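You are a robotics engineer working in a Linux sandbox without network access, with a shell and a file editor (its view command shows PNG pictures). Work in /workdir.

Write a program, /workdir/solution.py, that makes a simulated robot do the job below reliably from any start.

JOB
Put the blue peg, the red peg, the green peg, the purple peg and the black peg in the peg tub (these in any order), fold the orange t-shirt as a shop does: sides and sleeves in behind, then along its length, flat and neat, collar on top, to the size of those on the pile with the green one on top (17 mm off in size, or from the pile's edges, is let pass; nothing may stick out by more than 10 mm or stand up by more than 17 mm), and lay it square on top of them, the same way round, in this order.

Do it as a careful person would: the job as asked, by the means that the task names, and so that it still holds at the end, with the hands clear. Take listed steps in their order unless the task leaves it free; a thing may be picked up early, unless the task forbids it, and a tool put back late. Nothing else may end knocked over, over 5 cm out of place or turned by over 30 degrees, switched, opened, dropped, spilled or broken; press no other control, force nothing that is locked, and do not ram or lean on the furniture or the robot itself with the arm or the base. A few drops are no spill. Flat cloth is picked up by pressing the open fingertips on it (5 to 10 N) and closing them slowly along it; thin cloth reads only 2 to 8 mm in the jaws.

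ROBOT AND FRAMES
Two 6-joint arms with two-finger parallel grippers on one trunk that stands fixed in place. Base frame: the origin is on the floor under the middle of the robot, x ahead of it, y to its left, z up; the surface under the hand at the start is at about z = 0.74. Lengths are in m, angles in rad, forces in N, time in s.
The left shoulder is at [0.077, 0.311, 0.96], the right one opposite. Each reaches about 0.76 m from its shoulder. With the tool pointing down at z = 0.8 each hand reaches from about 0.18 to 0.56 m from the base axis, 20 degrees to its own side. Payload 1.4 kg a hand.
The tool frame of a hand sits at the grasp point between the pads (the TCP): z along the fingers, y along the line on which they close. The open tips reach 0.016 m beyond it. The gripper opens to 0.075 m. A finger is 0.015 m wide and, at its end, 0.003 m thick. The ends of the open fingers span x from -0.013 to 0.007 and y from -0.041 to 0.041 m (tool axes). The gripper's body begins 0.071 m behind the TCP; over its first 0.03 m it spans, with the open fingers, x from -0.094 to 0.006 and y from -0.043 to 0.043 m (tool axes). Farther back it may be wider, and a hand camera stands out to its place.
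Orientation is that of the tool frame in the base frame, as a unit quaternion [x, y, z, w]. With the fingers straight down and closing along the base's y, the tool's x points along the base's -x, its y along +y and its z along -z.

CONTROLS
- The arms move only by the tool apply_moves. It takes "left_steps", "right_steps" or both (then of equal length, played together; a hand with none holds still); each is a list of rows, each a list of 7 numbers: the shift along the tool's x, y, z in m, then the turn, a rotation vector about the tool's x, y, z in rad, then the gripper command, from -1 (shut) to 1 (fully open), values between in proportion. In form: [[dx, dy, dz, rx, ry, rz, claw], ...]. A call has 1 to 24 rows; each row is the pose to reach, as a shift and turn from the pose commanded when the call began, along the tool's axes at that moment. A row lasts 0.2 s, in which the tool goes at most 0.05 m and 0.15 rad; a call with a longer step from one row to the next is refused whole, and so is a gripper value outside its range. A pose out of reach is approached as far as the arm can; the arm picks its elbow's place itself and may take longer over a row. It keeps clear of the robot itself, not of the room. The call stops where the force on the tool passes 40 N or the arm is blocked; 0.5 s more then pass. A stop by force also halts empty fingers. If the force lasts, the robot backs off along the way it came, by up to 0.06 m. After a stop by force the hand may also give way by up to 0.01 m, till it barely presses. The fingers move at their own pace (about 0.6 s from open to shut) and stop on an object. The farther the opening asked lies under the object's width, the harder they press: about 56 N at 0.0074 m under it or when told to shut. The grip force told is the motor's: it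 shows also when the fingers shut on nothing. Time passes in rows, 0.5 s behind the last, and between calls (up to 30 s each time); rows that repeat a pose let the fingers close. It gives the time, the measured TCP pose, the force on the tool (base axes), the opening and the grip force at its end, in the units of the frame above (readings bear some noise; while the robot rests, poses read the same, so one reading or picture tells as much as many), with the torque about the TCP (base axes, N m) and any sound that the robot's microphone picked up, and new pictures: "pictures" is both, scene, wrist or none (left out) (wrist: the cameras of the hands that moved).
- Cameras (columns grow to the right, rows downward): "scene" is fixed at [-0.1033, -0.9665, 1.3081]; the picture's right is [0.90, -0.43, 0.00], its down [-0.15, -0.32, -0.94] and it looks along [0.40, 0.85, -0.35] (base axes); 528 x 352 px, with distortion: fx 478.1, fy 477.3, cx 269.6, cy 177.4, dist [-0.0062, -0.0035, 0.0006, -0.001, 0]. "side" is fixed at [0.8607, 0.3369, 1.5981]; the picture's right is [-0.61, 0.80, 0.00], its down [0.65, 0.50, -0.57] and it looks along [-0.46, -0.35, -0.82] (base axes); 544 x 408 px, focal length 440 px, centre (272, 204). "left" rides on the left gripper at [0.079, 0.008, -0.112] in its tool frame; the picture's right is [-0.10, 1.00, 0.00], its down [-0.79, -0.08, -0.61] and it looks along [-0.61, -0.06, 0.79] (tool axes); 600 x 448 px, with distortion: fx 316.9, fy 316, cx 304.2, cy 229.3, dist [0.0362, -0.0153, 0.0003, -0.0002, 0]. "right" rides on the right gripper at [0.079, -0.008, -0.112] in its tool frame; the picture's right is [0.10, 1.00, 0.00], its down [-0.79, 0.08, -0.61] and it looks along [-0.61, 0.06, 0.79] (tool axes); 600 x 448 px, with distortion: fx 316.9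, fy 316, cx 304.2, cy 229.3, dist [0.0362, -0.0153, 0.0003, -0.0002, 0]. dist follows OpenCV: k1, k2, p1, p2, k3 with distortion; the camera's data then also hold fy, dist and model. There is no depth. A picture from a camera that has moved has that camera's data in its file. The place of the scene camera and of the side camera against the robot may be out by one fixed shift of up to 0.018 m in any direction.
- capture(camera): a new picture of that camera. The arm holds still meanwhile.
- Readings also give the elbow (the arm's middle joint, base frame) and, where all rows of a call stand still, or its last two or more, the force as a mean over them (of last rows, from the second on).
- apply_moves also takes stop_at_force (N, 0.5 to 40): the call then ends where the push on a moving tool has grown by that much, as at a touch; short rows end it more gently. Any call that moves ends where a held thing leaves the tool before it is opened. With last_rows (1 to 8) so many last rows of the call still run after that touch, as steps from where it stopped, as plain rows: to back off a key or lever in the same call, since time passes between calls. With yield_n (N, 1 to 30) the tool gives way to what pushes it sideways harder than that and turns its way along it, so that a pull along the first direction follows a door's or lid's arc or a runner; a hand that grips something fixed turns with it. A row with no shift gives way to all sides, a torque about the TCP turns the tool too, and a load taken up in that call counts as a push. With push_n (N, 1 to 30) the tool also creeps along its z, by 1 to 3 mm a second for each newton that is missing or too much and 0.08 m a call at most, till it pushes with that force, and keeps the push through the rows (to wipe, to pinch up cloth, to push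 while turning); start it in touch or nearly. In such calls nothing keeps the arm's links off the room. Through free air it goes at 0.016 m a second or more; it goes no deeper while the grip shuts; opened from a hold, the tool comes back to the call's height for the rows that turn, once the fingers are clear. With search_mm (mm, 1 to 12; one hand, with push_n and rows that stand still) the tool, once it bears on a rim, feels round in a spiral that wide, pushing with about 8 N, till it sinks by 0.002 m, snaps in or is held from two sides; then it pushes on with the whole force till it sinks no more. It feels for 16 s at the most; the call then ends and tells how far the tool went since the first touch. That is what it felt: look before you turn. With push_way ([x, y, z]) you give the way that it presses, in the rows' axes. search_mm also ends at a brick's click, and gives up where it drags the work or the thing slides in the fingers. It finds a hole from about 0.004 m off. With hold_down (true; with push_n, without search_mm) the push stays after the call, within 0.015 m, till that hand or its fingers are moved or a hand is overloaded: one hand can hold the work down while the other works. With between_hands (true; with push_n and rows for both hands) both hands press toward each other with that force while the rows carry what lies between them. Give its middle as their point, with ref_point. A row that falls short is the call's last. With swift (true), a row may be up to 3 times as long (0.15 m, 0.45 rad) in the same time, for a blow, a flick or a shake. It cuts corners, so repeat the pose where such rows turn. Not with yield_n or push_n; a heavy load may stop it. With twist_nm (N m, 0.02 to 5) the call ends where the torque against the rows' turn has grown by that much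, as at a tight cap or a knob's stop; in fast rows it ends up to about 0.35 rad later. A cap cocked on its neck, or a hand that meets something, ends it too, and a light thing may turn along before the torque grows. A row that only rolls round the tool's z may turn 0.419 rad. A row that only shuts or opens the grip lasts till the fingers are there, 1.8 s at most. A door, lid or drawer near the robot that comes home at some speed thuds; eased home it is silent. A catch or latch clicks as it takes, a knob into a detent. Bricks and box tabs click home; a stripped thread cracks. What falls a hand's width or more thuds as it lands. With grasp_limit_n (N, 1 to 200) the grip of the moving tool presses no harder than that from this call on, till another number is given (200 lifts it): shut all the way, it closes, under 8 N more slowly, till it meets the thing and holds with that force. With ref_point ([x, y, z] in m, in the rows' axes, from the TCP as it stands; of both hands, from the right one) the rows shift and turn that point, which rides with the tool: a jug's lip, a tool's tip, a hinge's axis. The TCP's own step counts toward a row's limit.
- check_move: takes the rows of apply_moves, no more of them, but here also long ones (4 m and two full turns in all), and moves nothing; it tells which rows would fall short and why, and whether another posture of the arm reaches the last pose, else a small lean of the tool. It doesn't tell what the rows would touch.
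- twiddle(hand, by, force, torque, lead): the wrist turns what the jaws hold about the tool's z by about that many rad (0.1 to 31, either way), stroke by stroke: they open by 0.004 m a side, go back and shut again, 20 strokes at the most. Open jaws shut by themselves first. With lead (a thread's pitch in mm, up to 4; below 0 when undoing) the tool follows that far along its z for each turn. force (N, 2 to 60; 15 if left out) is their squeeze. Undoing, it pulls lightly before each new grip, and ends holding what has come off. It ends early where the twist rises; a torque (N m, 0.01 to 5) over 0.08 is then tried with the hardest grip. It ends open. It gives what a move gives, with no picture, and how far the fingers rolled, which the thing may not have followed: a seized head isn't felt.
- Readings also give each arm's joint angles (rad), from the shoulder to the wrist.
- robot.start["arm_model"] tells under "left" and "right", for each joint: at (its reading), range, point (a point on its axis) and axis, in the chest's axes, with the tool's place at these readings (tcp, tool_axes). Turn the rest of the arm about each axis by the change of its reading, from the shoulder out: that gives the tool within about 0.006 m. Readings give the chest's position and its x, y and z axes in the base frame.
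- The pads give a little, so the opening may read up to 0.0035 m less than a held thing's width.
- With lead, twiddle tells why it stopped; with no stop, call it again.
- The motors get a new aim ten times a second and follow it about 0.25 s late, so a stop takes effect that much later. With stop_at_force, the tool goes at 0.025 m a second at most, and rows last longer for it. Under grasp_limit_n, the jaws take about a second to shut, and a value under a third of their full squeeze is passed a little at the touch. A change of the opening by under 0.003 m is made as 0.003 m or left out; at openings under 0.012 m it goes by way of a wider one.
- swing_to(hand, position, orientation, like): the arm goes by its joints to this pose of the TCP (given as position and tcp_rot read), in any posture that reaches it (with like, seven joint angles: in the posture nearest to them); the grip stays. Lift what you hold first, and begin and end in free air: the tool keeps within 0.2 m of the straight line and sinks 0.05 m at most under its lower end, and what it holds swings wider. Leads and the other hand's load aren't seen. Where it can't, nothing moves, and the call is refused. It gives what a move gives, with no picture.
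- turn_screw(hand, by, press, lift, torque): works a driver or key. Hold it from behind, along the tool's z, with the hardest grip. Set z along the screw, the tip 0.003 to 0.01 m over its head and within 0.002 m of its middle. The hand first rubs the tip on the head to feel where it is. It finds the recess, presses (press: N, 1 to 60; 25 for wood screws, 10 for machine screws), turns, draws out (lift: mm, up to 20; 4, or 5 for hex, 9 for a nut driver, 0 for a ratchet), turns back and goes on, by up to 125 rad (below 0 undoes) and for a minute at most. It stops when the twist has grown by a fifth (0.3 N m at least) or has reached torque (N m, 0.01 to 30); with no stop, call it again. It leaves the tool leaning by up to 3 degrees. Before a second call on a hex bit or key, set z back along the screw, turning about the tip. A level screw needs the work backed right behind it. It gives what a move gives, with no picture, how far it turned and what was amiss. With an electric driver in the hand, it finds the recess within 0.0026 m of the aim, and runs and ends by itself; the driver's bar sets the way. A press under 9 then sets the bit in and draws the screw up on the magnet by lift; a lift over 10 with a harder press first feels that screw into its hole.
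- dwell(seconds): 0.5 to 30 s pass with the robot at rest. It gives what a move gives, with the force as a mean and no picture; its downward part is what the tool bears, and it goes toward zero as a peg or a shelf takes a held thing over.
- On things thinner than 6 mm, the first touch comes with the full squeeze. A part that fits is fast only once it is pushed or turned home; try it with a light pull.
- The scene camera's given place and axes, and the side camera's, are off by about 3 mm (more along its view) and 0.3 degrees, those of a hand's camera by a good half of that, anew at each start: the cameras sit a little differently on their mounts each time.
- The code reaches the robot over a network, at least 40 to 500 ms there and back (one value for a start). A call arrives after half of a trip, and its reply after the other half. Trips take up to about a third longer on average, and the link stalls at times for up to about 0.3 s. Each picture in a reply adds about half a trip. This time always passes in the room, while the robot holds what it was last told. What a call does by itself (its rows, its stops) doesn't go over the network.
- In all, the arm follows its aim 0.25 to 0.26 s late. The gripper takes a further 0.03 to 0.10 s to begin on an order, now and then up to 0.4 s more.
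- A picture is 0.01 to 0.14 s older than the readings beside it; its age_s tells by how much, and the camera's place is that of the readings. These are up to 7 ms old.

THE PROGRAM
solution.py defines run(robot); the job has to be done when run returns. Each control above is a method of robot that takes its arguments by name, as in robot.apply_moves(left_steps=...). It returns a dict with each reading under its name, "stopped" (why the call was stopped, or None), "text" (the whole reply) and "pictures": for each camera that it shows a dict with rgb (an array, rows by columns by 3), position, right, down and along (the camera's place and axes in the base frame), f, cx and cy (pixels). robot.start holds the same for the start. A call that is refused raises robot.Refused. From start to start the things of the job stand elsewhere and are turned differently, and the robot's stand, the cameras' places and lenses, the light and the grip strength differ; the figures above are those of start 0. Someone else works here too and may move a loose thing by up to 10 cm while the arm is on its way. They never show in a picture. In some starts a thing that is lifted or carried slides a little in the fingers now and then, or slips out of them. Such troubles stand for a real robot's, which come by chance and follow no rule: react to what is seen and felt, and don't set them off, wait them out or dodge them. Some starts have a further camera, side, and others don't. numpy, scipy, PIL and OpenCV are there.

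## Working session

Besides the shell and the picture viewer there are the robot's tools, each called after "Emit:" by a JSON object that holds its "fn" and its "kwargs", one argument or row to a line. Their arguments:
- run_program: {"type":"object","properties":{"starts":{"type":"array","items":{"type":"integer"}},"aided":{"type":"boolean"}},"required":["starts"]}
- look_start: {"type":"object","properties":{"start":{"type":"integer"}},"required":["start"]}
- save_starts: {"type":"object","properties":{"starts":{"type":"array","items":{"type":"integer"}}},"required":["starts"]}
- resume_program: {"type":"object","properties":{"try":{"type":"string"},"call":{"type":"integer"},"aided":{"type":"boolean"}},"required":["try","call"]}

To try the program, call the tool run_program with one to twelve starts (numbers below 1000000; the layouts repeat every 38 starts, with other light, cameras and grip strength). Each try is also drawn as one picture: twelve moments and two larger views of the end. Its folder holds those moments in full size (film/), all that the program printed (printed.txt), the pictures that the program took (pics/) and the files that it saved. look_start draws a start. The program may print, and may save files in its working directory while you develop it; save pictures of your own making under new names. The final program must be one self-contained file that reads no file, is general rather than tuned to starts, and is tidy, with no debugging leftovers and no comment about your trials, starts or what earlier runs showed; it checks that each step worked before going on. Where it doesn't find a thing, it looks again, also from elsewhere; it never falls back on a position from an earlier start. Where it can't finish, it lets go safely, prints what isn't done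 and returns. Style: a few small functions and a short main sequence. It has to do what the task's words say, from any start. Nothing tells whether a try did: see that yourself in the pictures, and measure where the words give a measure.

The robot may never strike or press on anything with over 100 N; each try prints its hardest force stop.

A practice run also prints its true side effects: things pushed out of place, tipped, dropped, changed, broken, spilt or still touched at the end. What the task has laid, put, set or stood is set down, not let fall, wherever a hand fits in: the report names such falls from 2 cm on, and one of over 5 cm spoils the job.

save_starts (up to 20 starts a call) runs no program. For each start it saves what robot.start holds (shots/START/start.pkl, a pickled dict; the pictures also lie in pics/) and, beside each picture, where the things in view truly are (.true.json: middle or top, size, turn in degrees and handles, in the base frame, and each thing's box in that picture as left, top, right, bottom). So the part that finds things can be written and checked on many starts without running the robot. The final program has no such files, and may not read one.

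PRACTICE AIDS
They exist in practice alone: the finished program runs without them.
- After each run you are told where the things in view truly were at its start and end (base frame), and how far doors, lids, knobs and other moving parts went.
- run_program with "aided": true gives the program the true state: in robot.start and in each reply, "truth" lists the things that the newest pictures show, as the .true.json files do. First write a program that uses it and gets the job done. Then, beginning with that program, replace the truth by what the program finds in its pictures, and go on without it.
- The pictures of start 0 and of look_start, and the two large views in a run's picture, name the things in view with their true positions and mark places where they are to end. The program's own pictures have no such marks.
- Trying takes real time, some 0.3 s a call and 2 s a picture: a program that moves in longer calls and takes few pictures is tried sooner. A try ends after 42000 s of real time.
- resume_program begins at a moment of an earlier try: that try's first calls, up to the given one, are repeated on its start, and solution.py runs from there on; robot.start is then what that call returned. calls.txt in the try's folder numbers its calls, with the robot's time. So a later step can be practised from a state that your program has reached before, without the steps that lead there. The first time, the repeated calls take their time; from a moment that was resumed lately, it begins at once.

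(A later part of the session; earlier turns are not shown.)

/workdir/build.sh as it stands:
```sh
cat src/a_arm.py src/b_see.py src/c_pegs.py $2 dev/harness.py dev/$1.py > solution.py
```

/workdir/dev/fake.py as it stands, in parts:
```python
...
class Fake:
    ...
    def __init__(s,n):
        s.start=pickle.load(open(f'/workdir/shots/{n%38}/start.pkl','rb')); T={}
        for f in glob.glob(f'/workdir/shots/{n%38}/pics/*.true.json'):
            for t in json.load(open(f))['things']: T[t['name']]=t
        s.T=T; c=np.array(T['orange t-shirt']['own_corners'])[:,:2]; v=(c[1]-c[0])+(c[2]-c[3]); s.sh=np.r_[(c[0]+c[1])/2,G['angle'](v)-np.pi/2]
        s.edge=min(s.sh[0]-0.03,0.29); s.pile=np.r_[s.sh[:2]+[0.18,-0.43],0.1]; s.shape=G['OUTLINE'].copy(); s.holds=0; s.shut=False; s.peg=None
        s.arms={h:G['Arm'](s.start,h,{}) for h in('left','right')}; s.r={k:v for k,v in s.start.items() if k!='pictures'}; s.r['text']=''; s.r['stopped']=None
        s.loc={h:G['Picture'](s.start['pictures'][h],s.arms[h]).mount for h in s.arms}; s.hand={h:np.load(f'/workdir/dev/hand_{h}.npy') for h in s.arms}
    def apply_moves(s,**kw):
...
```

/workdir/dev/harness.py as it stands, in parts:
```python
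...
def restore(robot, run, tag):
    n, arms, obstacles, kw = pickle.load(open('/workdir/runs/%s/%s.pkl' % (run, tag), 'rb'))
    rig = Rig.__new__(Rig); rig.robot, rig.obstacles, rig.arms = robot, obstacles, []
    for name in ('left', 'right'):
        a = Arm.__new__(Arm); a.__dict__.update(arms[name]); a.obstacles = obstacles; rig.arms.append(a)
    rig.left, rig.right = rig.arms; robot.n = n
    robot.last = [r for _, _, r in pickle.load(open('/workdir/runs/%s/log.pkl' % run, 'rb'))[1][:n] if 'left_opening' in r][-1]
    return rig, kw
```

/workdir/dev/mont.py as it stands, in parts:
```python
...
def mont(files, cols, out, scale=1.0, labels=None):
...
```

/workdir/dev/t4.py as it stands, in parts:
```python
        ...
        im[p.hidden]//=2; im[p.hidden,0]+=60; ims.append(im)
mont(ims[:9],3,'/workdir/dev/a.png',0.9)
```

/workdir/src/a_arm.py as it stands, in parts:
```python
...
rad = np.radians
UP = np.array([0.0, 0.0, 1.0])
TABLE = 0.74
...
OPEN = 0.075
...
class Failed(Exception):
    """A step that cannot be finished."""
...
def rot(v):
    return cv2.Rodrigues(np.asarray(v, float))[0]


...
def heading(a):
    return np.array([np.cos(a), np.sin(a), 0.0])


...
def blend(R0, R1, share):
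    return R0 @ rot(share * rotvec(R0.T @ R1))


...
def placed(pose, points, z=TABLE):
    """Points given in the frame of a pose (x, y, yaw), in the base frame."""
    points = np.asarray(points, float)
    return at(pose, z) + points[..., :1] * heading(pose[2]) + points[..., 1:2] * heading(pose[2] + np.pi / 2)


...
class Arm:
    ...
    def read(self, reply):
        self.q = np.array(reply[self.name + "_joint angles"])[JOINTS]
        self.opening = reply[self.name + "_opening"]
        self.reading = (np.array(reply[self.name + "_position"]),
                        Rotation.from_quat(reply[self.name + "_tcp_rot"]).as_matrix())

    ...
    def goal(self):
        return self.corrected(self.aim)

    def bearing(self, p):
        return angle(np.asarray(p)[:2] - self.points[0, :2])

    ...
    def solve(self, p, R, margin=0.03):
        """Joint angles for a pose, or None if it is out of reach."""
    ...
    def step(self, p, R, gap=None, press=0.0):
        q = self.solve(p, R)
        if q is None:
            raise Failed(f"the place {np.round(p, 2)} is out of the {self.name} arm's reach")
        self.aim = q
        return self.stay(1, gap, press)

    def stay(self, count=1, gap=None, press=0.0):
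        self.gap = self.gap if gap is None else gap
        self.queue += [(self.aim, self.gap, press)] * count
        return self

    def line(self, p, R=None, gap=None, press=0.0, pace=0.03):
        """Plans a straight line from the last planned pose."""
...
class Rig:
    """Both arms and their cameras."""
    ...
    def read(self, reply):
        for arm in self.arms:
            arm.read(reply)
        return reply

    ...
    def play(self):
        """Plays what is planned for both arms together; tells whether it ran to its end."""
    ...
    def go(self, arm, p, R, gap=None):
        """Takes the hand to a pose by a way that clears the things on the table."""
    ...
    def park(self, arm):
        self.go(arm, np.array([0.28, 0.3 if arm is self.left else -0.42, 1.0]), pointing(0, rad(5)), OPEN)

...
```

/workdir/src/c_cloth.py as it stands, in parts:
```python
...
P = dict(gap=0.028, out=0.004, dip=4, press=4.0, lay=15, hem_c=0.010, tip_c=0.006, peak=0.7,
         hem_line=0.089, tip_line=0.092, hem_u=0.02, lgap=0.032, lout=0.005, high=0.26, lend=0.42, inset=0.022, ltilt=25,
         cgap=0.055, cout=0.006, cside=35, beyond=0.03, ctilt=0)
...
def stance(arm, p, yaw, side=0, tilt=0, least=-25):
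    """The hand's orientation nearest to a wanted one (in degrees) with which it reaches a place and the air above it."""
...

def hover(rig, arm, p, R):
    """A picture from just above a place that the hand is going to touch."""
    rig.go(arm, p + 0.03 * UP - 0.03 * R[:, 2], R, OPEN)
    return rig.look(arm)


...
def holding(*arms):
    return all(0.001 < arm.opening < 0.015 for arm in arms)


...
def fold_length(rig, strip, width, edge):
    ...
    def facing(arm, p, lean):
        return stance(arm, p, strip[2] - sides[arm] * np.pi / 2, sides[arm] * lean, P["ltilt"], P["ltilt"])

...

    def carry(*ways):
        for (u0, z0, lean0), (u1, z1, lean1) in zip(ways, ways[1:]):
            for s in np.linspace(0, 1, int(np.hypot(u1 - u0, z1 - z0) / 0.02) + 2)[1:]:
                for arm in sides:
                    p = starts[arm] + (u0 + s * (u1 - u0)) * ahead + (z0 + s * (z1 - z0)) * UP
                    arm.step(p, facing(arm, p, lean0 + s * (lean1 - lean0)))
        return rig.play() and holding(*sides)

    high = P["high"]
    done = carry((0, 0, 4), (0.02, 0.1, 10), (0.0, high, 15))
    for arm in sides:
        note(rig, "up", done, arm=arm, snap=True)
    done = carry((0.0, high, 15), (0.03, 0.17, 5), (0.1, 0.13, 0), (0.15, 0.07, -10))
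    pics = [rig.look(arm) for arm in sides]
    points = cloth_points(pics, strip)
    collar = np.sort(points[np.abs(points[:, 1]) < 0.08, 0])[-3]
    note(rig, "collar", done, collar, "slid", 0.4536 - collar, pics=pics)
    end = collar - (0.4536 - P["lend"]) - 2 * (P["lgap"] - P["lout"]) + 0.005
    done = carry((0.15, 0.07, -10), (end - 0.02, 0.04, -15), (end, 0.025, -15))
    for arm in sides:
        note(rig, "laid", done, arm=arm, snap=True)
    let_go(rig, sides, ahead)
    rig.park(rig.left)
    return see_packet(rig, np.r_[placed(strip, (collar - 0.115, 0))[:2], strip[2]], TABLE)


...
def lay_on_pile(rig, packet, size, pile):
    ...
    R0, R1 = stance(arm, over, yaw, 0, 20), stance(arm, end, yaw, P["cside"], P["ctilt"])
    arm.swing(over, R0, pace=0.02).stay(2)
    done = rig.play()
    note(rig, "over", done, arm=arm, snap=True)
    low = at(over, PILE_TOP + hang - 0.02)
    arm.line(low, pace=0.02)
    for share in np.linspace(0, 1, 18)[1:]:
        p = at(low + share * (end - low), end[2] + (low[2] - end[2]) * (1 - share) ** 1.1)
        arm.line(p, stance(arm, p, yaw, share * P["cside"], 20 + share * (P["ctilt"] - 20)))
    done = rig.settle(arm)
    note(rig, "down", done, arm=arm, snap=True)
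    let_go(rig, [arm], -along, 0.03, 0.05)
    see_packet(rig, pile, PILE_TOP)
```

```bash
cd /workdir; python3 - <<'E'
s=open('src/a_arm.py').read()
s=s.replace('''        q = self.solve(p, R)
        if q is None:
            raise Failed(f"the place {np.round(p, 2)} is out of the {self.name} arm's reach")
        self.aim = q
        return self.stay(1, gap, press)
''','''        """Plans one step; at the end of its reach the hand leans outward."""
        for lean in rad(np.arange(0, 31, 2)):
            q = self.solve(p, rot(lean * heading(self.bearing(p) - np.pi / 2)) @ R, margin=0.05)
            if q is not None:
                self.aim = q
                return self.stay(1, gap, press)
        raise Failed(f"the place {np.round(p, 2)} is out of the {self.name} arm's reach")
''')
open('src/a_arm.py','w').write(s)
s=open('src/c_cloth.py').read()
a=s.index('    def carry(*ways):'); b=s.index('    high = P["high"]')
s=s[:a]+'''    def carry(*ways):
        for u, z, lean in ways:
            ends = {arm: starts[arm] + u * ahead + z * UP for arm in sides}
            together({arm: (p, facing(arm, p, lean)) for arm, p in ends.items()})
        return rig.play() and holding(*sides)

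'''+s[b:]
s=s.replace("carry((0, 0, 4), (0.02, 0.1, 10)","carry((0.02, 0.1, 10)").replace("carry((0.0, high, 15), (0.03","carry((0.03").replace("carry((0.15, 0.07, -10), (end - 0.02","carry((end - 0.02")
s=s.replace('''def hover(rig''','''def together(hands, pace=0.02):
    """Plans straight lines for both hands that keep step with each other."""
    starts = {arm: arm.goal() for arm in hands}
    count = int(max(np.linalg.norm(hands[arm][0] - starts[arm][0]) for arm in hands) / pace) + 1
    for arm, (p, R) in hands.items():
        for s in np.arange(1, count + 1) / count:
            arm.step(starts[arm][0] + s * (p - starts[arm][0]), blend(starts[arm][1], R, s))


def hover(rig''')
s=s.replace('''        arm.line(p, stance(arm, p, yaw, share * P["cside"], 20 + share * (P["ctilt"] - 20)))''','''        arm.line(p, blend(R0, R1, share))''')
open('src/c_cloth.py','w').write(s)
E
cat > dev/fk.sh <<'E'
python3 dev/fake.py "$@" >/dev/null; for n in "$@"; do echo $n $(tail -n 2 /tmp/fake_start$n/dev.txt | cut -c1-130 | tr '\n' ' '); done
E
sh build.sh x5 src/c_cloth.py; (sh dev/fk.sh 1 35 21 33 11 34 > /tmp/a.txt & sh dev/fk.sh 27 0 17 24 10 25; wait; cat /tmp/a.txt); grep -h "left by" /tmp/fake_start{1,35,21,33,11,34,27,0,17,24,10,25}/dev.txt | cut -c14-
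```

```text
27 [324.0| 8] #196 down True err [-0. 0. -0.1] tilt 36 Fz -0.6 open 0.004 grip 0.0 [329.2| 8] #200 packet [ 0.3552 -0.6306 0.0989] [0.2176 0.182 ] 0.0002
0 [341.2| 16] #196 down True err [ 0. -0.1 -0. ] tilt 38 Fz 0.0 open 0.004 grip 0.0 [346.2| 16] #200 packet [ 0.508 -0.7035 0.0996] [0.2161 0.1801] 0.0003
17 [330.4| 25] #188 down True err [ 0. 0. -0.] tilt 58 Fz -0.1 open 0.004 grip 0.0 [336.0| 25] #192 packet [ 0.4817 -0.7787 0.0998] [0.2163 0.1787] 0.0003
24 [368.4| 34] #202 down True err [ 0.1 -0.1 -0.1] tilt 48 Fz -1.4 open 0.004 grip 0.1 [373.4| 34] #206 packet [ 0.5518 -0.6751 0.0997] [0.2156 0.1805] 0.0002
10 [327.2| 42] #186 down True err [ 0.1 0. -0.1] tilt 42 Fz 0.7 open 0.004 grip 0.0 [332.2| 42] #190 packet [ 0.4358 -0.6803 0.0993] [0.2172 0.1809] 0.0002
25 [366.4| 51] #203 down True err [-0.1 -0.1 -0.2] tilt 21 Fz -0.2 open 0.004 grip 0.0 [371.4| 51] #207 packet [ 0.4773 -0.6167 0.1003] [0.217 0.1822] 0.0002
1 [351.6| 8] #196 down True err [ 0. -0. -0.2] tilt 35 Fz -0.5 open 0.004 grip 0.0 [356.8| 8] #200 packet [ 0.4108 -0.5818 0.099 ] [0.2177 0.1826] 0.0001
35 [369.2| 17] #203 down True err [-0. 0. -0.1] tilt 40 Fz 0.5 open 0.004 grip 0.1 [374.2| 17] #207 packet [ 0.4973 -0.6216 0.1001] [0.2167 0.1817] 0.0002
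21 [341.0| 25] #194 down True err [-0. 0.1 -0.2] tilt 35 Fz 0.5 open 0.004 grip 0.0 [346.2| 25] #198 packet [ 0.3787 -0.5605 0.0996] [0.218 0.183] 0.0002
33 [348.8| 34] #201 down True err [-0. -0.1 -0. ] tilt 47 Fz 0.3 open 0.004 grip 0.1 [354.0| 34] #205 packet [ 0.5036 -0.7543 0.0992] [0.2161 0.1791] 0.0003
11 [365.4| 43] #202 down True err [ 0.1 -0.1 -0.1] tilt 55 Fz 0.6 open 0.004 grip 0.0 [370.8| 43] #206 packet [ 0.525 -0.7479 0.0994] [0.2161 0.1795] 0.0002
34 [370.8| 51] #206 down True err [-0. -0. -0.1] tilt 36 Fz -0.8 open 0.004 grip 0.0 [376.0| 51] #210 packet [ 0.5275 -0.5464 0.0992] [0.2166 0.1829] 0.0001
#160 left by [0. 0. 0.]
#160 left by [0.   0.03 0.  ]
#158 left by [0. 0. 0.]
#158 left by [0.   0.11 0.  ]
#159 left by [0.   0.11 0.  ]
#163 left by [0.   0.04 0.  ]
#160 left by [0. 0. 0.]
#153 left by [0.  0.1 0. ]
#144 left by [0.   0.13 0.  ]
#159 left by [0.   0.09 0.  ]
#150 left by [0. 0. 0.]
#160 left by [0.   0.04 0.  ]
```

```bash
cd /workdir; cat > dev/x6.py <<'E'

def experiment(robot):
    rig = Rig(robot); sides={rig.left:1,rig.right:-1}
    for strip in ((0.245,-0.23,0.0),(0.31,-0.2,0.08),(0.25,-0.12,-0.08)):
        rig.park(rig.left); rig.park(rig.right)
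        def facing(arm,p,lean): return stance(arm,p,strip[2]-sides[arm]*np.pi/2,sides[arm]*lean,25,25)
        res=[]
        for arm,side in sides.items():
            p=placed(strip,(0.012,side*0.068),0.78); res.append(rig.go(arm,p,facing(arm,p,4),OPEN))
        for u,z,lean in ((0.012,0.02,4),(0.04,0.1,10),(0.02,0.27,15),(0.05,0.17,5),(0.12,0.13,0),(0.17,0.07,-10),(0.22,0.04,-15)):
            ends={arm:placed(strip,(u,side*0.068),TABLE+z) for arm,side in sides.items()}
            together({arm:(p,facing(arm,p,lean)) for arm,p in ends.items()}); res.append(rig.play())
            if not res[-1]: print([ (k,v) for k,v in robot.last.items() if 'reach' in k or 'leant' in k],robot.last['stopped'])
        print(strip,res)
E
sh build.sh x6 src/c_cloth.py
```

```text
(no output)
```

Emit:
{"fn": "run_program", "kwargs": {
  "starts": [17],
  "aided": true
}}

```text
start 17: the program ran to its end; ended at 89 s after 33 calls; force stops 0; side effects: none; picture: runs/012_start17/film.png
truly, at the start (base frame, m): blue peg middle [0.398, 0.118, 0.748], turned 21.0 degrees; peg tub top [0.694, 0.048, 0.744], turned -158.0 degrees; red peg middle [0.351, 0.048, 0.748], turned -147.0 degrees; green peg middle [0.392, -0.031, 0.748], turned 15.0 degrees; purple peg middle [0.552, 0.112, 0.748], turned 70.0 degrees; black peg middle [0.469, 0.04, 0.748], turned 13.0 degrees; orange t-shirt middle [0.539, -0.335, 0.742], its own corners (two of the hem, then the upper outer ends) [[0.32, -0.517, 0.742], [0.296, -0.185, 0.742], [0.636, -0.075, 0.743], [0.671, -0.578, 0.743]], the middle of its top edge [0.741, -0.32, 0.742], 100% lying open; peg tub middle [0.694, 0.048, 0.77], turned -68.0 degrees
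truly, at the end (base frame, m): blue peg middle [0.398, 0.118, 0.748], turned 21.0 degrees; peg tub top [0.694, 0.048, 0.744], turned -158.0 degrees; red peg middle [0.351, 0.048, 0.748], turned -147.0 degrees; green peg middle [0.392, -0.031, 0.748], turned 15.0 degrees; purple peg middle [0.552, 0.112, 0.748], turned 70.0 degrees; black peg middle [0.469, 0.04, 0.748], turned 13.0 degrees; orange t-shirt middle [0.539, -0.335, 0.742], its own corners (two of the hem, then the upper outer ends) [[0.32, -0.517, 0.742], [0.296, -0.185, 0.742], [0.636, -0.075, 0.743], [0.671, -0.578, 0.743]], the middle of its top edge [0.741, -0.32, 0.742], 100% lying open; peg tub middle [0.694, 0.048, 0.77], turned -68.0 degrees
(0.245, -0.23, 0.0) [np.True_, np.True_, True, True, True, True, True, True, True]
(0.31, -0.2, 0.08) [np.True_, np.True_, True, True, True, True, True, True, True]
(0.25, -0.12, -0.08) [np.True_, np.True_, True, True, True, True, True, True, True]
```

```bash
cd /workdir; sh build.sh x5 src/c_cloth.py
```

```text
(no output)
```

Emit:
{"fn": "run_program", "kwargs": {
  "starts": [1,35,21,33,11,34,27,0,17,24,10,25],
  "aided": true
}}

```text
start 1: the program ran to its end; ended at 401 s after 242 calls; force stops 4, the hardest at 56 N; side effects: wj tee is still touched; picture: runs/013_start1/film.png
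truly, at the start (base frame, m): blue peg middle [0.327, 0.371, 0.748], turned -19.0 degrees; peg tub top [0.584, 0.292, 0.744], turned 150.0 degrees; red peg middle [0.283, 0.116, 0.748], turned -11.0 degrees; green peg middle [0.274, 0.259, 0.748], turned -143.0 degrees; purple peg middle [0.438, 0.16, 0.748], turned -3.0 degrees; black peg middle [0.399, 0.219, 0.748], turned 12.0 degrees; orange t-shirt middle [0.469, -0.149, 0.742], its own corners (two of the hem, then the upper outer ends) [[0.241, -0.32, 0.742], [0.234, 0.013, 0.742], [0.579, 0.106, 0.743], [0.589, -0.399, 0.743]], the middle of its top edge [0.672, -0.145, 0.742], 100% lying open; peg tub middle [0.584, 0.292, 0.77], turned -120.0 degrees
truly, at the end (base frame, m): blue peg middle [0.578, 0.237, 0.752], turned -27.0 degrees; peg tub top [0.584, 0.289, 0.744], turned 150.0 degrees; red peg middle [0.586, 0.287, 0.755], turned -15.0 degrees; green peg middle [0.599, 0.302, 0.755], turned 167.0 degrees; purple peg middle [0.583, 0.262, 0.752], turned -26.0 degrees; black peg middle [0.607, 0.317, 0.755], turned -12.0 degrees; orange t-shirt middle [0.461, -0.18, 0.748], its own corners (two of the hem, then the upper outer ends) [[0.249, -0.229, 0.767], [0.259, -0.185, 0.758], [0.56, -0.216, 0.764], [0.565, -0.114, 0.754]], the middle of its top edge [0.657, -0.175, 0.742], 49% lying open; folded cream t-shirt middle [0.416, -0.578, 0.75], turned -121.0 degrees; folded green t-shirt middle [0.418, -0.587, 0.771], turned -118.0 degrees
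                   ~~~~~~~~~~~^^^^^^^^^^^^^^^^^^^^^^^^^
  File "solution.py", line 953, in fold_length
    raise Failed("the hem could not be pinched")
<run_path>.Failed: the hem could not be pinched

start 35: the program ran to its end; ended at 440 s after 251 calls; force stops 1, the hardest at 40 N; side effects: wj pile was pushed out of place; picture: runs/013_start35/film.png
truly, at the start (base frame, m): blue peg middle [0.387, 0.305, 0.748], turned 121.0 degrees; peg tub top [0.703, 0.163, 0.744], turned -173.0 degrees; red peg middle [0.348, 0.204, 0.748], turned -6.0 degrees; green peg middle [0.507, 0.069, 0.748], turned -42.0 degrees; purple peg middle [0.558, 0.29, 0.748], turned 0.0 degrees; black peg middle [0.535, 0.156, 0.748], turned -28.0 degrees; orange t-shirt middle [0.555, -0.199, 0.742], its own corners (two of the hem, then the upper outer ends) [[0.319, -0.36, 0.742], [0.328, -0.027, 0.742], [0.677, 0.05, 0.743], [0.663, -0.455, 0.743]], the middle of its top edge [0.758, -0.205, 0.742], 100% lying open
truly, at the end (base frame, m): blue peg middle [0.699, 0.172, 0.755], turned -179.0 degrees; peg tub top [0.699, 0.164, 0.744], turned -173.0 degrees; red peg middle [0.711, 0.2, 0.752], turned 2.0 degrees; green peg middle [0.7, 0.144, 0.752], turned 5.0 degrees; purple peg middle [0.7, 0.17, 0.773], turned -14.0 degrees; black peg middle [0.709, 0.123, 0.752], turned 1.0 degrees; orange t-shirt middle [0.494, -0.599, 0.792], its own corners (two of the hem, then the upper outer ends) [[0.592, -0.591, 0.77], [0.568, -0.669, 0.795], [0.535, -0.57, 0.791], [0.487, -0.422, 0.742]], the middle of its top edge [0.602, -0.59, 0.801], 31% lying open; folded green t-shirt middle [0.473, -0.629, 0.771], turned -92.0 degrees; folded cream t-shirt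 middle [0.472, -0.628, 0.75], turned -95.0 degrees

start 21: the program ran to its end; ended at 415 s after 272 calls; force stops 0; side effects: green peg was let fall 4 cm into its place; picture: runs/013_start21/film.png
truly, at the start (base frame, m): blue peg middle [0.304, 0.343, 0.748], turned 172.0 degrees; peg tub top [0.618, 0.227, 0.744], turned -148.0 degrees; red peg middle [0.288, 0.292, 0.748], turned -7.0 degrees; green peg middle [0.267, 0.082, 0.748], turned -31.0 degrees; purple peg middle [0.478, 0.309, 0.748], turned 72.0 degrees; black peg middle [0.405, 0.093, 0.748], turned -4.0 degrees; orange t-shirt middle [0.436, -0.123, 0.742], its own corners (two of the hem, then the upper outer ends) [[0.211, -0.298, 0.742], [0.198, 0.034, 0.742], [0.541, 0.134, 0.743], [0.561, -0.371, 0.743]], the middle of its top edge [0.639, -0.115, 0.742], 100% lying open; peg tub middle [0.618, 0.227, 0.77], turned -58.0 degrees
truly, at the end (base frame, m): blue peg middle [0.622, 0.237, 0.761], turned 159.0 degrees; red peg middle [0.645, 0.248, 0.755], turned -25.0 degrees; green peg middle [0.616, 0.215, 0.765], turned -6.0 degrees; purple peg middle [0.628, 0.194, 0.752], turned 20.0 degrees; black peg middle [0.626, 0.259, 0.773], turned -5.0 degrees; orange t-shirt middle [0.443, -0.531, 0.793], its own corners (two of the hem, then the upper outer ends) [[0.525, -0.519, 0.749], [0.466, -0.582, 0.784], [0.469, -0.487, 0.8], [0.469, -0.458, 0.741]], the middle of its top edge [0.536, -0.559, 0.774], 25% lying open; folded green t-shirt middle [0.41, -0.574, 0.771], turned -100.0 degrees; folded cream t-shirt middle [0.408, -0.575, 0.75], turned -102.0 degrees; peg tub middle [0.623, 0.223, 0.77], turned -57.0 degrees

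start 33: the program ran to its end; ended at 486 s after 254 calls; force stops 0; side effects: wj pile was pushed out of place; picture: runs/013_start33/film.png
truly, at the start (base frame, m): blue peg middle [0.327, 0.157, 0.748], turned 5.0 degrees; peg tub top [0.551, 0.042, 0.744], turned 176.0 degrees; red peg middle [0.312, 0.065, 0.748], turned 22.0 degrees; green peg middle [0.373, -0.122, 0.748], turned -174.0 degrees; purple peg middle [0.432, 0.161, 0.748], turned 110.0 degrees; black peg middle [0.416, -0.027, 0.748], turned -168.0 degrees; orange t-shirt middle [0.561, -0.329, 0.742], its own corners (two of the hem, then the upper outer ends) [[0.327, -0.493, 0.742], [0.332, -0.16, 0.742], [0.679, -0.078, 0.743], [0.673, -0.583, 0.743]], the middle of its top edge [0.764, -0.332, 0.742], 100% lying open; peg tub middle [0.551, 0.042, 0.77], turned -94.0 degrees
truly, at the end (base frame, m): blue peg middle [0.596, 0.019, 0.755], turned -79.0 degrees; peg tub top [0.555, 0.041, 0.744], turned 176.0 degrees; red peg middle [0.566, 0.067, 0.752], turned 16.0 degrees; green peg middle [0.549, 0.027, 0.755], turned 156.0 degrees; purple peg middle [0.565, 0.055, 0.77], turned 173.0 degrees; black peg middle [0.545, -0.003, 0.752], turned 165.0 degrees; orange t-shirt middle [0.413, -0.737, 0.787], its own corners (two of the hem, then the upper outer ends) [[0.495, -0.66, 0.751], [0.442, -0.777, 0.791], [0.445, -0.738, 0.803], [0.554, -0.606, 0.741]], the middle of its top edge [0.453, -0.804, 0.795], 31% lying open; folded green t-shirt middle [0.375, -0.776, 0.771], turned -104.0 degrees; folded cream t-shirt middle [0.373, -0.774, 0.75], turned -106.0 degrees

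start 11: the program ran to its end; ended at 445 s after 236 calls; force stops 0; side effects: wj tee is still touched; picture: runs/013_start11/film.png
truly, at the start (base frame, m): blue peg middle [0.394, 0.111, 0.748], turned 40.0 degrees; peg tub top [0.7, 0.05, 0.744], turned 163.0 degrees; red peg middle [0.457, -0.078, 0.748], turned 23.0 degrees; green peg middle [0.351, -0.037, 0.748], turned -4.0 degrees; purple peg middle [0.534, 0.159, 0.748], turned -113.0 degrees; black peg middle [0.395, 0.03, 0.748], turned -24.0 degrees; orange t-shirt middle [0.582, -0.337, 0.742], its own corners (two of the hem, then the upper outer ends) [[0.339, -0.486, 0.742], [0.363, -0.154, 0.742], [0.715, -0.093, 0.743], [0.678, -0.597, 0.743]], the middle of its top edge [0.784, -0.351, 0.742], 100% lying open; peg tub middle [0.7, 0.05, 0.77], turned -107.0 degrees
truly, at the end (base frame, m): blue peg middle [0.685, 0.035, 0.768], turned -6.0 degrees; peg tub top [0.69, 0.057, 0.744], turned 165.0 degrees; red peg middle [0.693, 0.034, 0.752], turned -21.0 degrees; green peg middle [0.686, 0.069, 0.768], turned -10.0 degrees; purple peg middle [0.697, 0.053, 0.784], turned 156.0 degrees; black peg middle [0.699, 0.074, 0.752], turned 0.0 degrees; orange t-shirt middle [0.613, -0.294, 0.902], its own corners (two of the hem, then the upper outer ends) [[0.693, -0.309, 0.773], [0.643, -0.223, 0.909], [0.637, -0.306, 0.872], [0.564, -0.354, 0.747]], the middle of its top edge [0.582, -0.238, 0.832], 13% lying open
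 ~~~~~~^^^^^^^^^^^^^^^^^^^^^^^
  File "solution.py", line 748, in stance
    raise Failed(f"the place {np.round(p[:2], 2)} is out of reach")
<run_path>.Failed: the place [ 0.68 -0.73] is out of reach

start 34: the program ran to its end; ended at 462 s after 236 calls; force stops 0; side effects: none; picture: runs/013_start34/film.png
truly, at the start (base frame, m): blue peg middle [0.392, 0.362, 0.748], turned 163.0 degrees; red peg middle [0.363, 0.239, 0.748], turned -3.0 degrees; green peg middle [0.424, 0.159, 0.748], turned -33.0 degrees; purple peg middle [0.52, 0.329, 0.748], turned 134.0 degrees; black peg middle [0.521, 0.174, 0.748], turned 23.0 degrees; orange t-shirt middle [0.585, -0.135, 0.742], its own corners (two of the hem, then the upper outer ends) [[0.342, -0.284, 0.742], [0.366, 0.048, 0.742], [0.718, 0.109, 0.743], [0.681, -0.395, 0.743]], the middle of its top edge [0.787, -0.15, 0.742], 100% lying open; peg tub middle [0.656, 0.251, 0.77], turned -74.0 degrees
truly, at the end (base frame, m): blue peg middle [0.656, 0.267, 0.768], turned -165.0 degrees; red peg middle [0.678, 0.22, 0.768], turned 31.0 degrees; green peg middle [0.671, 0.247, 0.755], turned 25.0 degrees; purple peg middle [0.653, 0.267, 0.752], turned -155.0 degrees; black peg middle [0.671, 0.222, 0.752], turned 20.0 degrees; orange t-shirt middle [0.509, -0.448, 0.795], its own corners (two of the hem, then the upper outer ends) [[0.649, -0.42, 0.745], [0.586, -0.513, 0.797], [0.545, -0.403, 0.794], [0.557, -0.376, 0.741]], the middle of its top edge [0.598, -0.405, 0.799], 25% lying open; folded green t-shirt middle [0.507, -0.5, 0.771], turned -94.0 degrees; folded cream t-shirt middle [0.505, -0.5, 0.75], turned -97.0 degrees

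start 27: the program ran to its end; ended at 378 s after 234 calls; force stops 2, the hardest at 45 N; side effects: none; picture: runs/013_start27/film.png
truly, at the start (base frame, m): blue peg middle [0.205, 0.288, 0.748], turned 33.0 degrees; peg tub top [0.512, 0.18, 0.744], turned 172.0 degrees; red peg middle [0.245, 0.086, 0.748], turned -14.0 degrees; green peg middle [0.207, 0.153, 0.748], turned -22.0 degrees; purple peg middle [0.345, 0.286, 0.748], turned -13.0 degrees; black peg middle [0.342, 0.183, 0.748], turned -9.0 degrees; orange t-shirt middle [0.413, -0.2, 0.742], its own corners (two of the hem, then the upper outer ends) [[0.183, -0.369, 0.742], [0.18, -0.036, 0.742], [0.525, 0.053, 0.743], [0.53, -0.451, 0.743]], the middle of its top edge [0.616, -0.198, 0.742], 100% lying open; peg tub middle [0.512, 0.18, 0.77], turned -98.0 degrees
truly, at the end (base frame, m): blue peg middle [0.517, 0.192, 0.768], turned -18.0 degrees; peg tub top [0.512, 0.18, 0.744], turned 172.0 degrees; red peg middle [0.514, 0.182, 0.784], turned -15.0 degrees; green peg middle [0.512, 0.161, 0.768], turned -20.0 degrees; purple peg middle [0.512, 0.191, 0.752], turned -1.0 degrees; black peg middle [0.513, 0.165, 0.752], turned -12.0 degrees; orange t-shirt middle [0.408, -0.546, 0.789], its own corners (two of the hem, then the upper outer ends) [[0.519, -0.534, 0.782], [0.445, -0.63, 0.785], [0.428, -0.505, 0.795], [0.42, -0.463, 0.75]], the middle of its top edge [0.531, -0.558, 0.776], 32% lying open; folded green t-shirt middle [0.406, -0.569, 0.771], turned -88.0 degrees; folded cream t-shirt middle [0.404, -0.565, 0.75], turned -90.0 degrees; peg tub middle [0.512, 0.18, 0.77], turned -98.0 degrees

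start 0: the program ran to its end; ended at 429 s after 233 calls; force stops 0; side effects: wj tee is still touched; green peg was let fall 4 cm into its place; picture: runs/013_start0/film.png
truly, at the start (base frame, m): blue peg middle [0.342, 0.19, 0.748], turned 8.0 degrees; peg tub top [0.652, 0.103, 0.744], turned 171.0 degrees; red peg middle [0.425, -0.021, 0.748], turned 23.0 degrees; green peg middle [0.295, -0.01, 0.748], turned 1.0 degrees; purple peg middle [0.521, 0.152, 0.748], turned -44.0 degrees; black peg middle [0.412, 0.082, 0.748], turned 53.0 degrees; orange t-shirt middle [0.566, -0.274, 0.742], its own corners (two of the hem, then the upper outer ends) [[0.336, -0.442, 0.742], [0.333, -0.109, 0.742], [0.679, -0.021, 0.743], [0.682, -0.526, 0.743]], the middle of its top edge [0.769, -0.273, 0.742], 100% lying open
truly, at the end (base frame, m): blue peg middle [0.671, 0.116, 0.773], turned -19.0 degrees; peg tub top [0.652, 0.103, 0.744], turned 171.0 degrees; red peg middle [0.641, 0.058, 0.755], turned -14.0 degrees; green peg middle [0.634, 0.076, 0.771], turned -9.0 degrees; purple peg middle [0.659, 0.084, 0.752], turned -21.0 degrees; black peg middle [0.674, 0.118, 0.755], turned -7.0 degrees; orange t-shirt middle [0.623, -0.312, 0.883], its own corners (two of the hem, then the upper outer ends) [[0.681, -0.325, 0.768], [0.663, -0.262, 0.885], [0.635, -0.319, 0.836], [0.618, -0.384, 0.741]], the middle of its top edge [0.636, -0.26, 0.794], 13% lying open
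 ~~~~~~^^^^^^^^^^^^^^^^^^^^^^^
  File "solution.py", line 748, in stance
    raise Failed(f"the place {np.round(p[:2], 2)} is out of reach")
<run_path>.Failed: the place [ 0.67 -0.62] is out of reach

start 17: the program ran to its end; ended at 437 s after 230 calls; force stops 0; side effects: purple peg was let fall 3 cm into its place; black peg was let fall 3 cm into its place; picture: runs/013_start17/film.png
truly, at the start (base frame, m): blue peg middle [0.398, 0.118, 0.748], turned 21.0 degrees; peg tub top [0.694, 0.048, 0.744], turned -158.0 degrees; red peg middle [0.351, 0.048, 0.748], turned -147.0 degrees; green peg middle [0.392, -0.031, 0.748], turned 15.0 degrees; purple peg middle [0.552, 0.112, 0.748], turned 70.0 degrees; black peg middle [0.469, 0.04, 0.748], turned 13.0 degrees; orange t-shirt middle [0.539, -0.335, 0.742], its own corners (two of the hem, then the upper outer ends) [[0.32, -0.517, 0.742], [0.296, -0.185, 0.742], [0.636, -0.075, 0.743], [0.671, -0.578, 0.743]], the middle of its top edge [0.741, -0.32, 0.742], 100% lying open; peg tub middle [0.694, 0.048, 0.77], turned -68.0 degrees
truly, at the end (base frame, m): blue peg middle [0.706, 0.026, 0.768], turned -19.0 degrees; peg tub top [0.694, 0.049, 0.744], turned -158.0 degrees; red peg middle [0.696, 0.045, 0.787], turned 157.0 degrees; green peg middle [0.717, 0.053, 0.768], turned -22.0 degrees; purple peg middle [0.701, 0.032, 0.752], turned 158.0 degrees; black peg middle [0.701, 0.062, 0.752], turned -24.0 degrees; orange t-shirt middle [0.484, -0.686, 0.795], its own corners (two of the hem, then the upper outer ends) [[0.565, -0.541, 0.742], [0.563, -0.7, 0.797], [0.495, -0.68, 0.814], [0.484, -0.764, 0.786]], the middle of its top edge [0.577, -0.742, 0.79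], 28% lying open; folded green t-shirt middle [0.469, -0.713, 0.771], turned -105.0 degrees; folded cream t-shirt middle [0.468, -0.71, 0.75], turned -108.0 degrees

start 24: the program ran to its end; ended at 406 s after 249 calls; force stops 1, the hardest at 40 N; side effects: wj tee is still touched; picture: runs/013_start24/film.png
truly, at the start (base frame, m): blue peg middle [0.423, 0.27, 0.748], turned -20.0 degrees; peg tub top [0.707, 0.121, 0.744], turned 154.0 degrees; red peg middle [0.36, 0.149, 0.748], turned -1.0 degrees; green peg middle [0.41, -0.002, 0.748], turned 12.0 degrees; purple peg middle [0.406, 0.198, 0.748], turned 175.0 degrees; black peg middle [0.437, 0.092, 0.748], turned -7.0 degrees; orange t-shirt middle [0.609, -0.233, 0.742], its own corners (two of the hem, then the upper outer ends) [[0.388, -0.413, 0.742], [0.368, -0.081, 0.742], [0.708, 0.026, 0.743], [0.739, -0.478, 0.743]], the middle of its top edge [0.811, -0.221, 0.742], 100% lying open; peg tub middle [0.707, 0.121, 0.77], turned -116.0 degrees
truly, at the end (base frame, m): blue peg middle [0.705, 0.118, 0.784], turned -18.0 degrees; peg tub top [0.707, 0.121, 0.744], turned 154.0 degrees; red peg middle [0.722, 0.13, 0.768], turned -19.0 degrees; green peg middle [0.701, 0.097, 0.768], turned -32.0 degrees; purple peg middle [0.728, 0.136, 0.752], turned 165.0 degrees; black peg middle [0.707, 0.1, 0.752], turned -31.0 degrees; orange t-shirt middle [0.541, -0.217, 0.911], its own corners (two of the hem, then the upper outer ends) [[0.56, -0.185, 0.777], [0.581, -0.2, 0.887], [0.517, -0.214, 0.878], [0.531, -0.234, 0.741]], the middle of its top edge [0.59, -0.16, 0.855], 13% lying open
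 ~~~~~~^^^^^^^^^^^^^^^^^^^^^^^
  File "solution.py", line 748, in stance
    raise Failed(f"the place {np.round(p[:2], 2)} is out of reach")
<run_path>.Failed: the place [ 0.69 -0.55] is out of reach

start 10: the program ran to its end; ended at 384 s after 254 calls; force stops 2, the hardest at 40 N; side effects: none; picture: runs/013_start10/film.png
truly, at the start (base frame, m): blue peg middle [0.351, 0.228, 0.748], turned 9.0 degrees; peg tub top [0.65, 0.173, 0.744], turned 169.0 degrees; red peg middle [0.332, 0.151, 0.748], turned -24.0 degrees; green peg middle [0.396, -0.013, 0.748], turned -23.0 degrees; purple peg middle [0.476, 0.243, 0.748], turned 114.0 degrees; black peg middle [0.488, 0.078, 0.748], turned -21.0 degrees; orange t-shirt middle [0.494, -0.251, 0.742], its own corners (two of the hem, then the upper outer ends) [[0.263, -0.419, 0.742], [0.262, -0.086, 0.742], [0.608, 0.002, 0.743], [0.61, -0.503, 0.743]], the middle of its top edge [0.697, -0.25, 0.742], 100% lying open; peg tub middle [0.65, 0.173, 0.77], turned -101.0 degrees
truly, at the end (base frame, m): blue peg middle [0.658, 0.189, 0.752], turned -5.0 degrees; peg tub top [0.65, 0.173, 0.744], turned 169.0 degrees; red peg middle [0.672, 0.182, 0.768], turned -13.0 degrees; green peg middle [0.641, 0.128, 0.757], turned -10.0 degrees; purple peg middle [0.655, 0.165, 0.771], turned 162.0 degrees; black peg middle [0.646, 0.16, 0.752], turned -20.0 degrees; orange t-shirt middle [0.453, -0.584, 0.791], its own corners (two of the hem, then the upper outer ends) [[0.495, -0.527, 0.783], [0.514, -0.65, 0.793], [0.472, -0.541, 0.806], [0.506, -0.395, 0.745]], the middle of its top edge [0.519, -0.533, 0.786], 35% lying open; folded green t-shirt middle [0.452, -0.615, 0.771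], turned -66.0 degrees; folded cream t-shirt middle [0.45, -0.612, 0.75], turned -69.0 degrees

start 25: the program ran to its end; ended at 412 s after 255 calls; force stops 1, the hardest at 41 N; side effects: none; picture: runs/013_start25/film.png
truly, at the start (base frame, m): blue peg middle [0.397, 0.295, 0.748], turned 64.0 degrees; peg tub top [0.662, 0.175, 0.744], turned 152.0 degrees; red peg middle [0.344, 0.197, 0.748], turned 0.0 degrees; green peg middle [0.412, 0.032, 0.748], turned -4.0 degrees; purple peg middle [0.491, 0.303, 0.748], turned 85.0 degrees; black peg middle [0.395, 0.091, 0.748], turned 31.0 degrees; orange t-shirt middle [0.535, -0.177, 0.742], its own corners (two of the hem, then the upper outer ends) [[0.312, -0.355, 0.742], [0.295, -0.022, 0.742], [0.637, 0.081, 0.743], [0.662, -0.423, 0.743]], the middle of its top edge [0.738, -0.167, 0.742], 100% lying open
truly, at the end (base frame, m): blue peg middle [0.667, 0.169, 0.774], turned -17.0 degrees; peg tub top [0.661, 0.176, 0.744], turned 152.0 degrees; red peg middle [0.662, 0.155, 0.755], turned -32.0 degrees; green peg middle [0.675, 0.182, 0.752], turned -24.0 degrees; purple peg middle [0.672, 0.188, 0.768], turned -15.0 degrees; black peg middle [0.643, 0.142, 0.752], turned -31.0 degrees; orange t-shirt middle [0.533, -0.609, 0.792], its own corners (two of the hem, then the upper outer ends) [[0.618, -0.586, 0.783], [0.605, -0.619, 0.795], [0.537, -0.56, 0.803], [0.512, -0.49, 0.741]], the middle of its top edge [0.623, -0.547, 0.789], 31% lying open; folded green t-shirt middle [0.528, -0.633, 0.771], turned -57.0 degrees; folded cream t-shirt middle [0.523, -0.635, 0.75], turned -60.0 degrees
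```

```bash
cd /workdir; cat > dev/m.py <<'E'
"""m.py run-glob tag-glob cols scale [index...] : montage of saved snaps"""
import sys,glob; sys.path.insert(0,'/workdir/dev'); from mont import mont
F=[];L=[]
for d in sorted(glob.glob('/workdir/runs/'+sys.argv[1])):
    f=sorted(sum([glob.glob(d+'/s*_'+t+'.jpg') for t in sys.argv[2].split(',')],[]))
    if len(sys.argv)>5: f=[f[int(i)] for i in sys.argv[5:] if -len(f)<=int(i)<len(f)]
    F+=f; L+=[d.split('/')[-1].replace('start','')+' '+x.split('/')[-1][:-4] for x in f]
mont(F,int(sys.argv[3]),'/workdir/dev/a.png',float(sys.argv[4]),L)
E
python3 - <<'E'
import sys,glob,cv2; sys.path.insert(0,'/workdir/dev'); from mont import mont
F=[];L=[]
for d in sorted(glob.glob('/workdir/runs/013_*')):
    for t,i in (('strip',-1),('packet',0),('packet',1)):
        f=sorted(glob.glob(d+'/s*_%s.jpg'%t))
        im=cv2.imread(f[i])[20:300,110:490] if len(f)>max(i,0) else cv2.imread(glob.glob(d+'/s*_strip.jpg')[0])[:280,:380]*0
        F.append(im); L.append(d[-7:]+' '+t)
mont(F,6,'/workdir/dev/a.png',0.66,L)
E
```

```text
(no output)
```

View /workdir/dev/a.png

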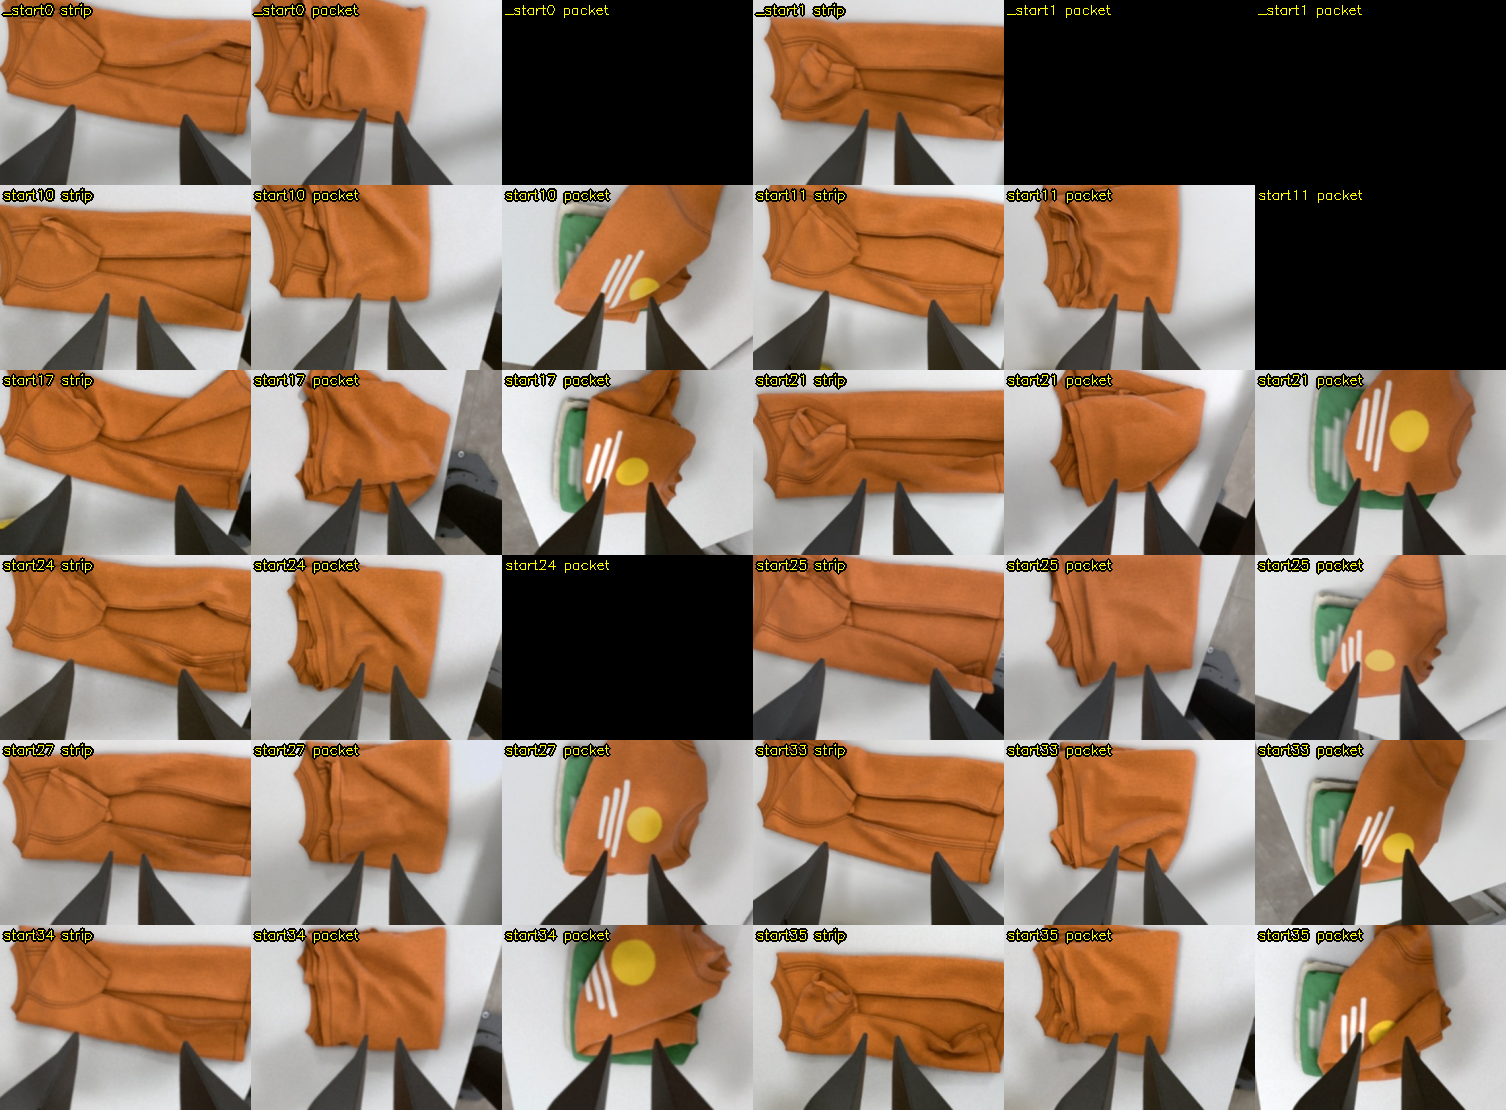

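```bash
cd /workdir; for s in 35 34 33 27; do echo == $s; head -1 runs/013_start$s/dev.txt; sed -n '/saved strip/,$p' runs/013_start$s/dev.txt | grep -E "saved|collar|packet|laid|STOP|down" | cut -c1-130; done; grep -h -E "^\[.*\] \{|collar" runs/013_*/dev.txt | cut -c14-80 | paste - - | head -12
```

```text
== 35
[  0.0|   0] {'cgap': 0.04} 0.22
[371.6|2414] saved strip call 201
[395.3|2962] #222 collar True 0.3184 slid 0.1352 top 0.845
[398.4|3067] #223 laid True err [ -4.1 -16.9  -4.8] tilt 45 Fz -1.1 open 0.0044 grip 13.6
[398.4|3074] #224 laid True err [ 4.9  1.9 12.7] tilt 26 Fz 0.5 open 0.0037 grip 51.2
[407.4|3185] #229 packet [ 0.5213 -0.2093 -0.076 ] [0.2151 0.185 ] 0.0017 top 0.783
[407.4|3185] saved packet call 229
[434.9|3967] #247 down True err [ 0.1 -2.4  2.6] tilt 36 Fz 2.8 open 0.0033 grip 50.9
[439.9|4044] #251 packet [ 0.4939 -0.5895  1.3925] [0.2482 0.1174] 0.0123 top 0.829
== 34
[  0.0|   0] {'cgap': 0.04} 0.29
[366.2|2420] saved strip call 178
[411.2|3433] #209 collar True 0.2507 slid 0.2029 top 0.830
[414.2|3522] #210 laid True err [  3.  -13.4   4.5] tilt 56 Fz 1.0 open 0.0027 grip 27.9
[414.2|3539] #211 laid True err [-1.4  0.2 -1.2] tilt 26 Fz 1.5 open 0.0031 grip 57.5
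[424.1|3783] #216 packet [ 0.4558 -0.2141  0.123 ] [0.2085 0.1695] 0.0018 top 0.783
[424.1|3783] saved packet call 216
[455.5|4386] #232 down True err [-0.5 -1.   0.5] tilt 33 Fz 0.7 open 0.0039 grip 12.4
[461.3|4458] #236 packet [ 0.5251 -0.4706  0.1155] [0.1812 0.1651] 0.0088 top 0.831
== 33
[  0.0|   0] {'cside': 15} 0.26
[383.4|2270] saved strip call 194
[430.7|3197] #225 collar True 0.2812 slid 0.1724 top 0.859
[434.3|3294] #226 laid True err [  7.6 -24.5  37.2] tilt 63 Fz 6.2 open 0.0042 grip 49.9
[434.3|3315] #227 laid True err [-4.   5.3 -6.4] tilt 26 Fz -0.5 open 0.0035 grip 15.6
[444.9|3493] #232 packet [ 0.4784 -0.2737 -0.1441] [0.21   0.1865] 0.0012 top 0.789
[444.9|3493] saved packet call 232
[479.5|4346] #250 down True err [1.2 1.5 1.7] tilt 29 Fz 11.1 open 0.0066 grip 31.8
[485.5|4456] #254 packet [ 0.3612 -0.7144  1.0447] [0.2237 0.0662] 0.0211 top 0.832
== 27
[  0.0|   0] {'cgap': 0.07} 0.26
[311.7|1831] saved strip call 191
[323.6|1918] STOPPED 197 stopped in row 8 (right hand): the force on the tool passed its limit 
[334.2|2282] #208 collar True 0.2864 slid 0.1672 top 0.829
[336.5|2350] #209 laid True err [-2.8  2.3  6.1] tilt 46 Fz 1.9 open 0.0014 grip 57.6
[336.5|2356] #210 laid True err [-7.2 -0.  -0. ] tilt 26 Fz 1.0 open 0.0017 grip 57.1
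[345.9|2433] #215 packet [ 0.4125 -0.2177  0.0945] [0.2285 0.1804] 0.0019 top 0.786
[345.9|2433] saved packet call 215
[372.5|3348] #230 down True err [-0.8  0.7  1.6] tilt 35 Fz 2.3 open 0.0054 grip 57.2
[377.7|3448] #234 packet [ 0.4094 -0.559   0.0451] [0.2146 0.1954] 0.0034 top 0.824
{'cside': 15} 0.22	#214 collar True 0.3355 slid 0.1181 top 0.829
{} 0.26	{'cgap': 0.07} 0.22
#226 collar True 0.3283 slid 0.1253 top 0.831	{} 0.22
#217 collar True 0.3277 slid 0.1259 top 0.843	{} 0.29
#201 collar True 0.2413 slid 0.2123 top 0.841	{'cgap': 0.07} 0.29
#243 collar True 0.2465 slid 0.2071 top 0.837	{'cgap': 0.04} 0.26
#230 collar False 0.281 slid 0.1726 top 0.851	{'cside': 15} 0.29
#226 collar True 0.2559 slid 0.1977 top 0.829	{'cgap': 0.07} 0.26
#208 collar True 0.2864 slid 0.1672 top 0.829	{'cside': 15} 0.26
#225 collar True 0.2812 slid 0.1724 top 0.859	{'cgap': 0.04} 0.29
#209 collar True 0.2507 slid 0.2029 top 0.830	{'cgap': 0.04} 0.22
#222 collar True 0.3184 slid 0.1352 top 0.845	
```

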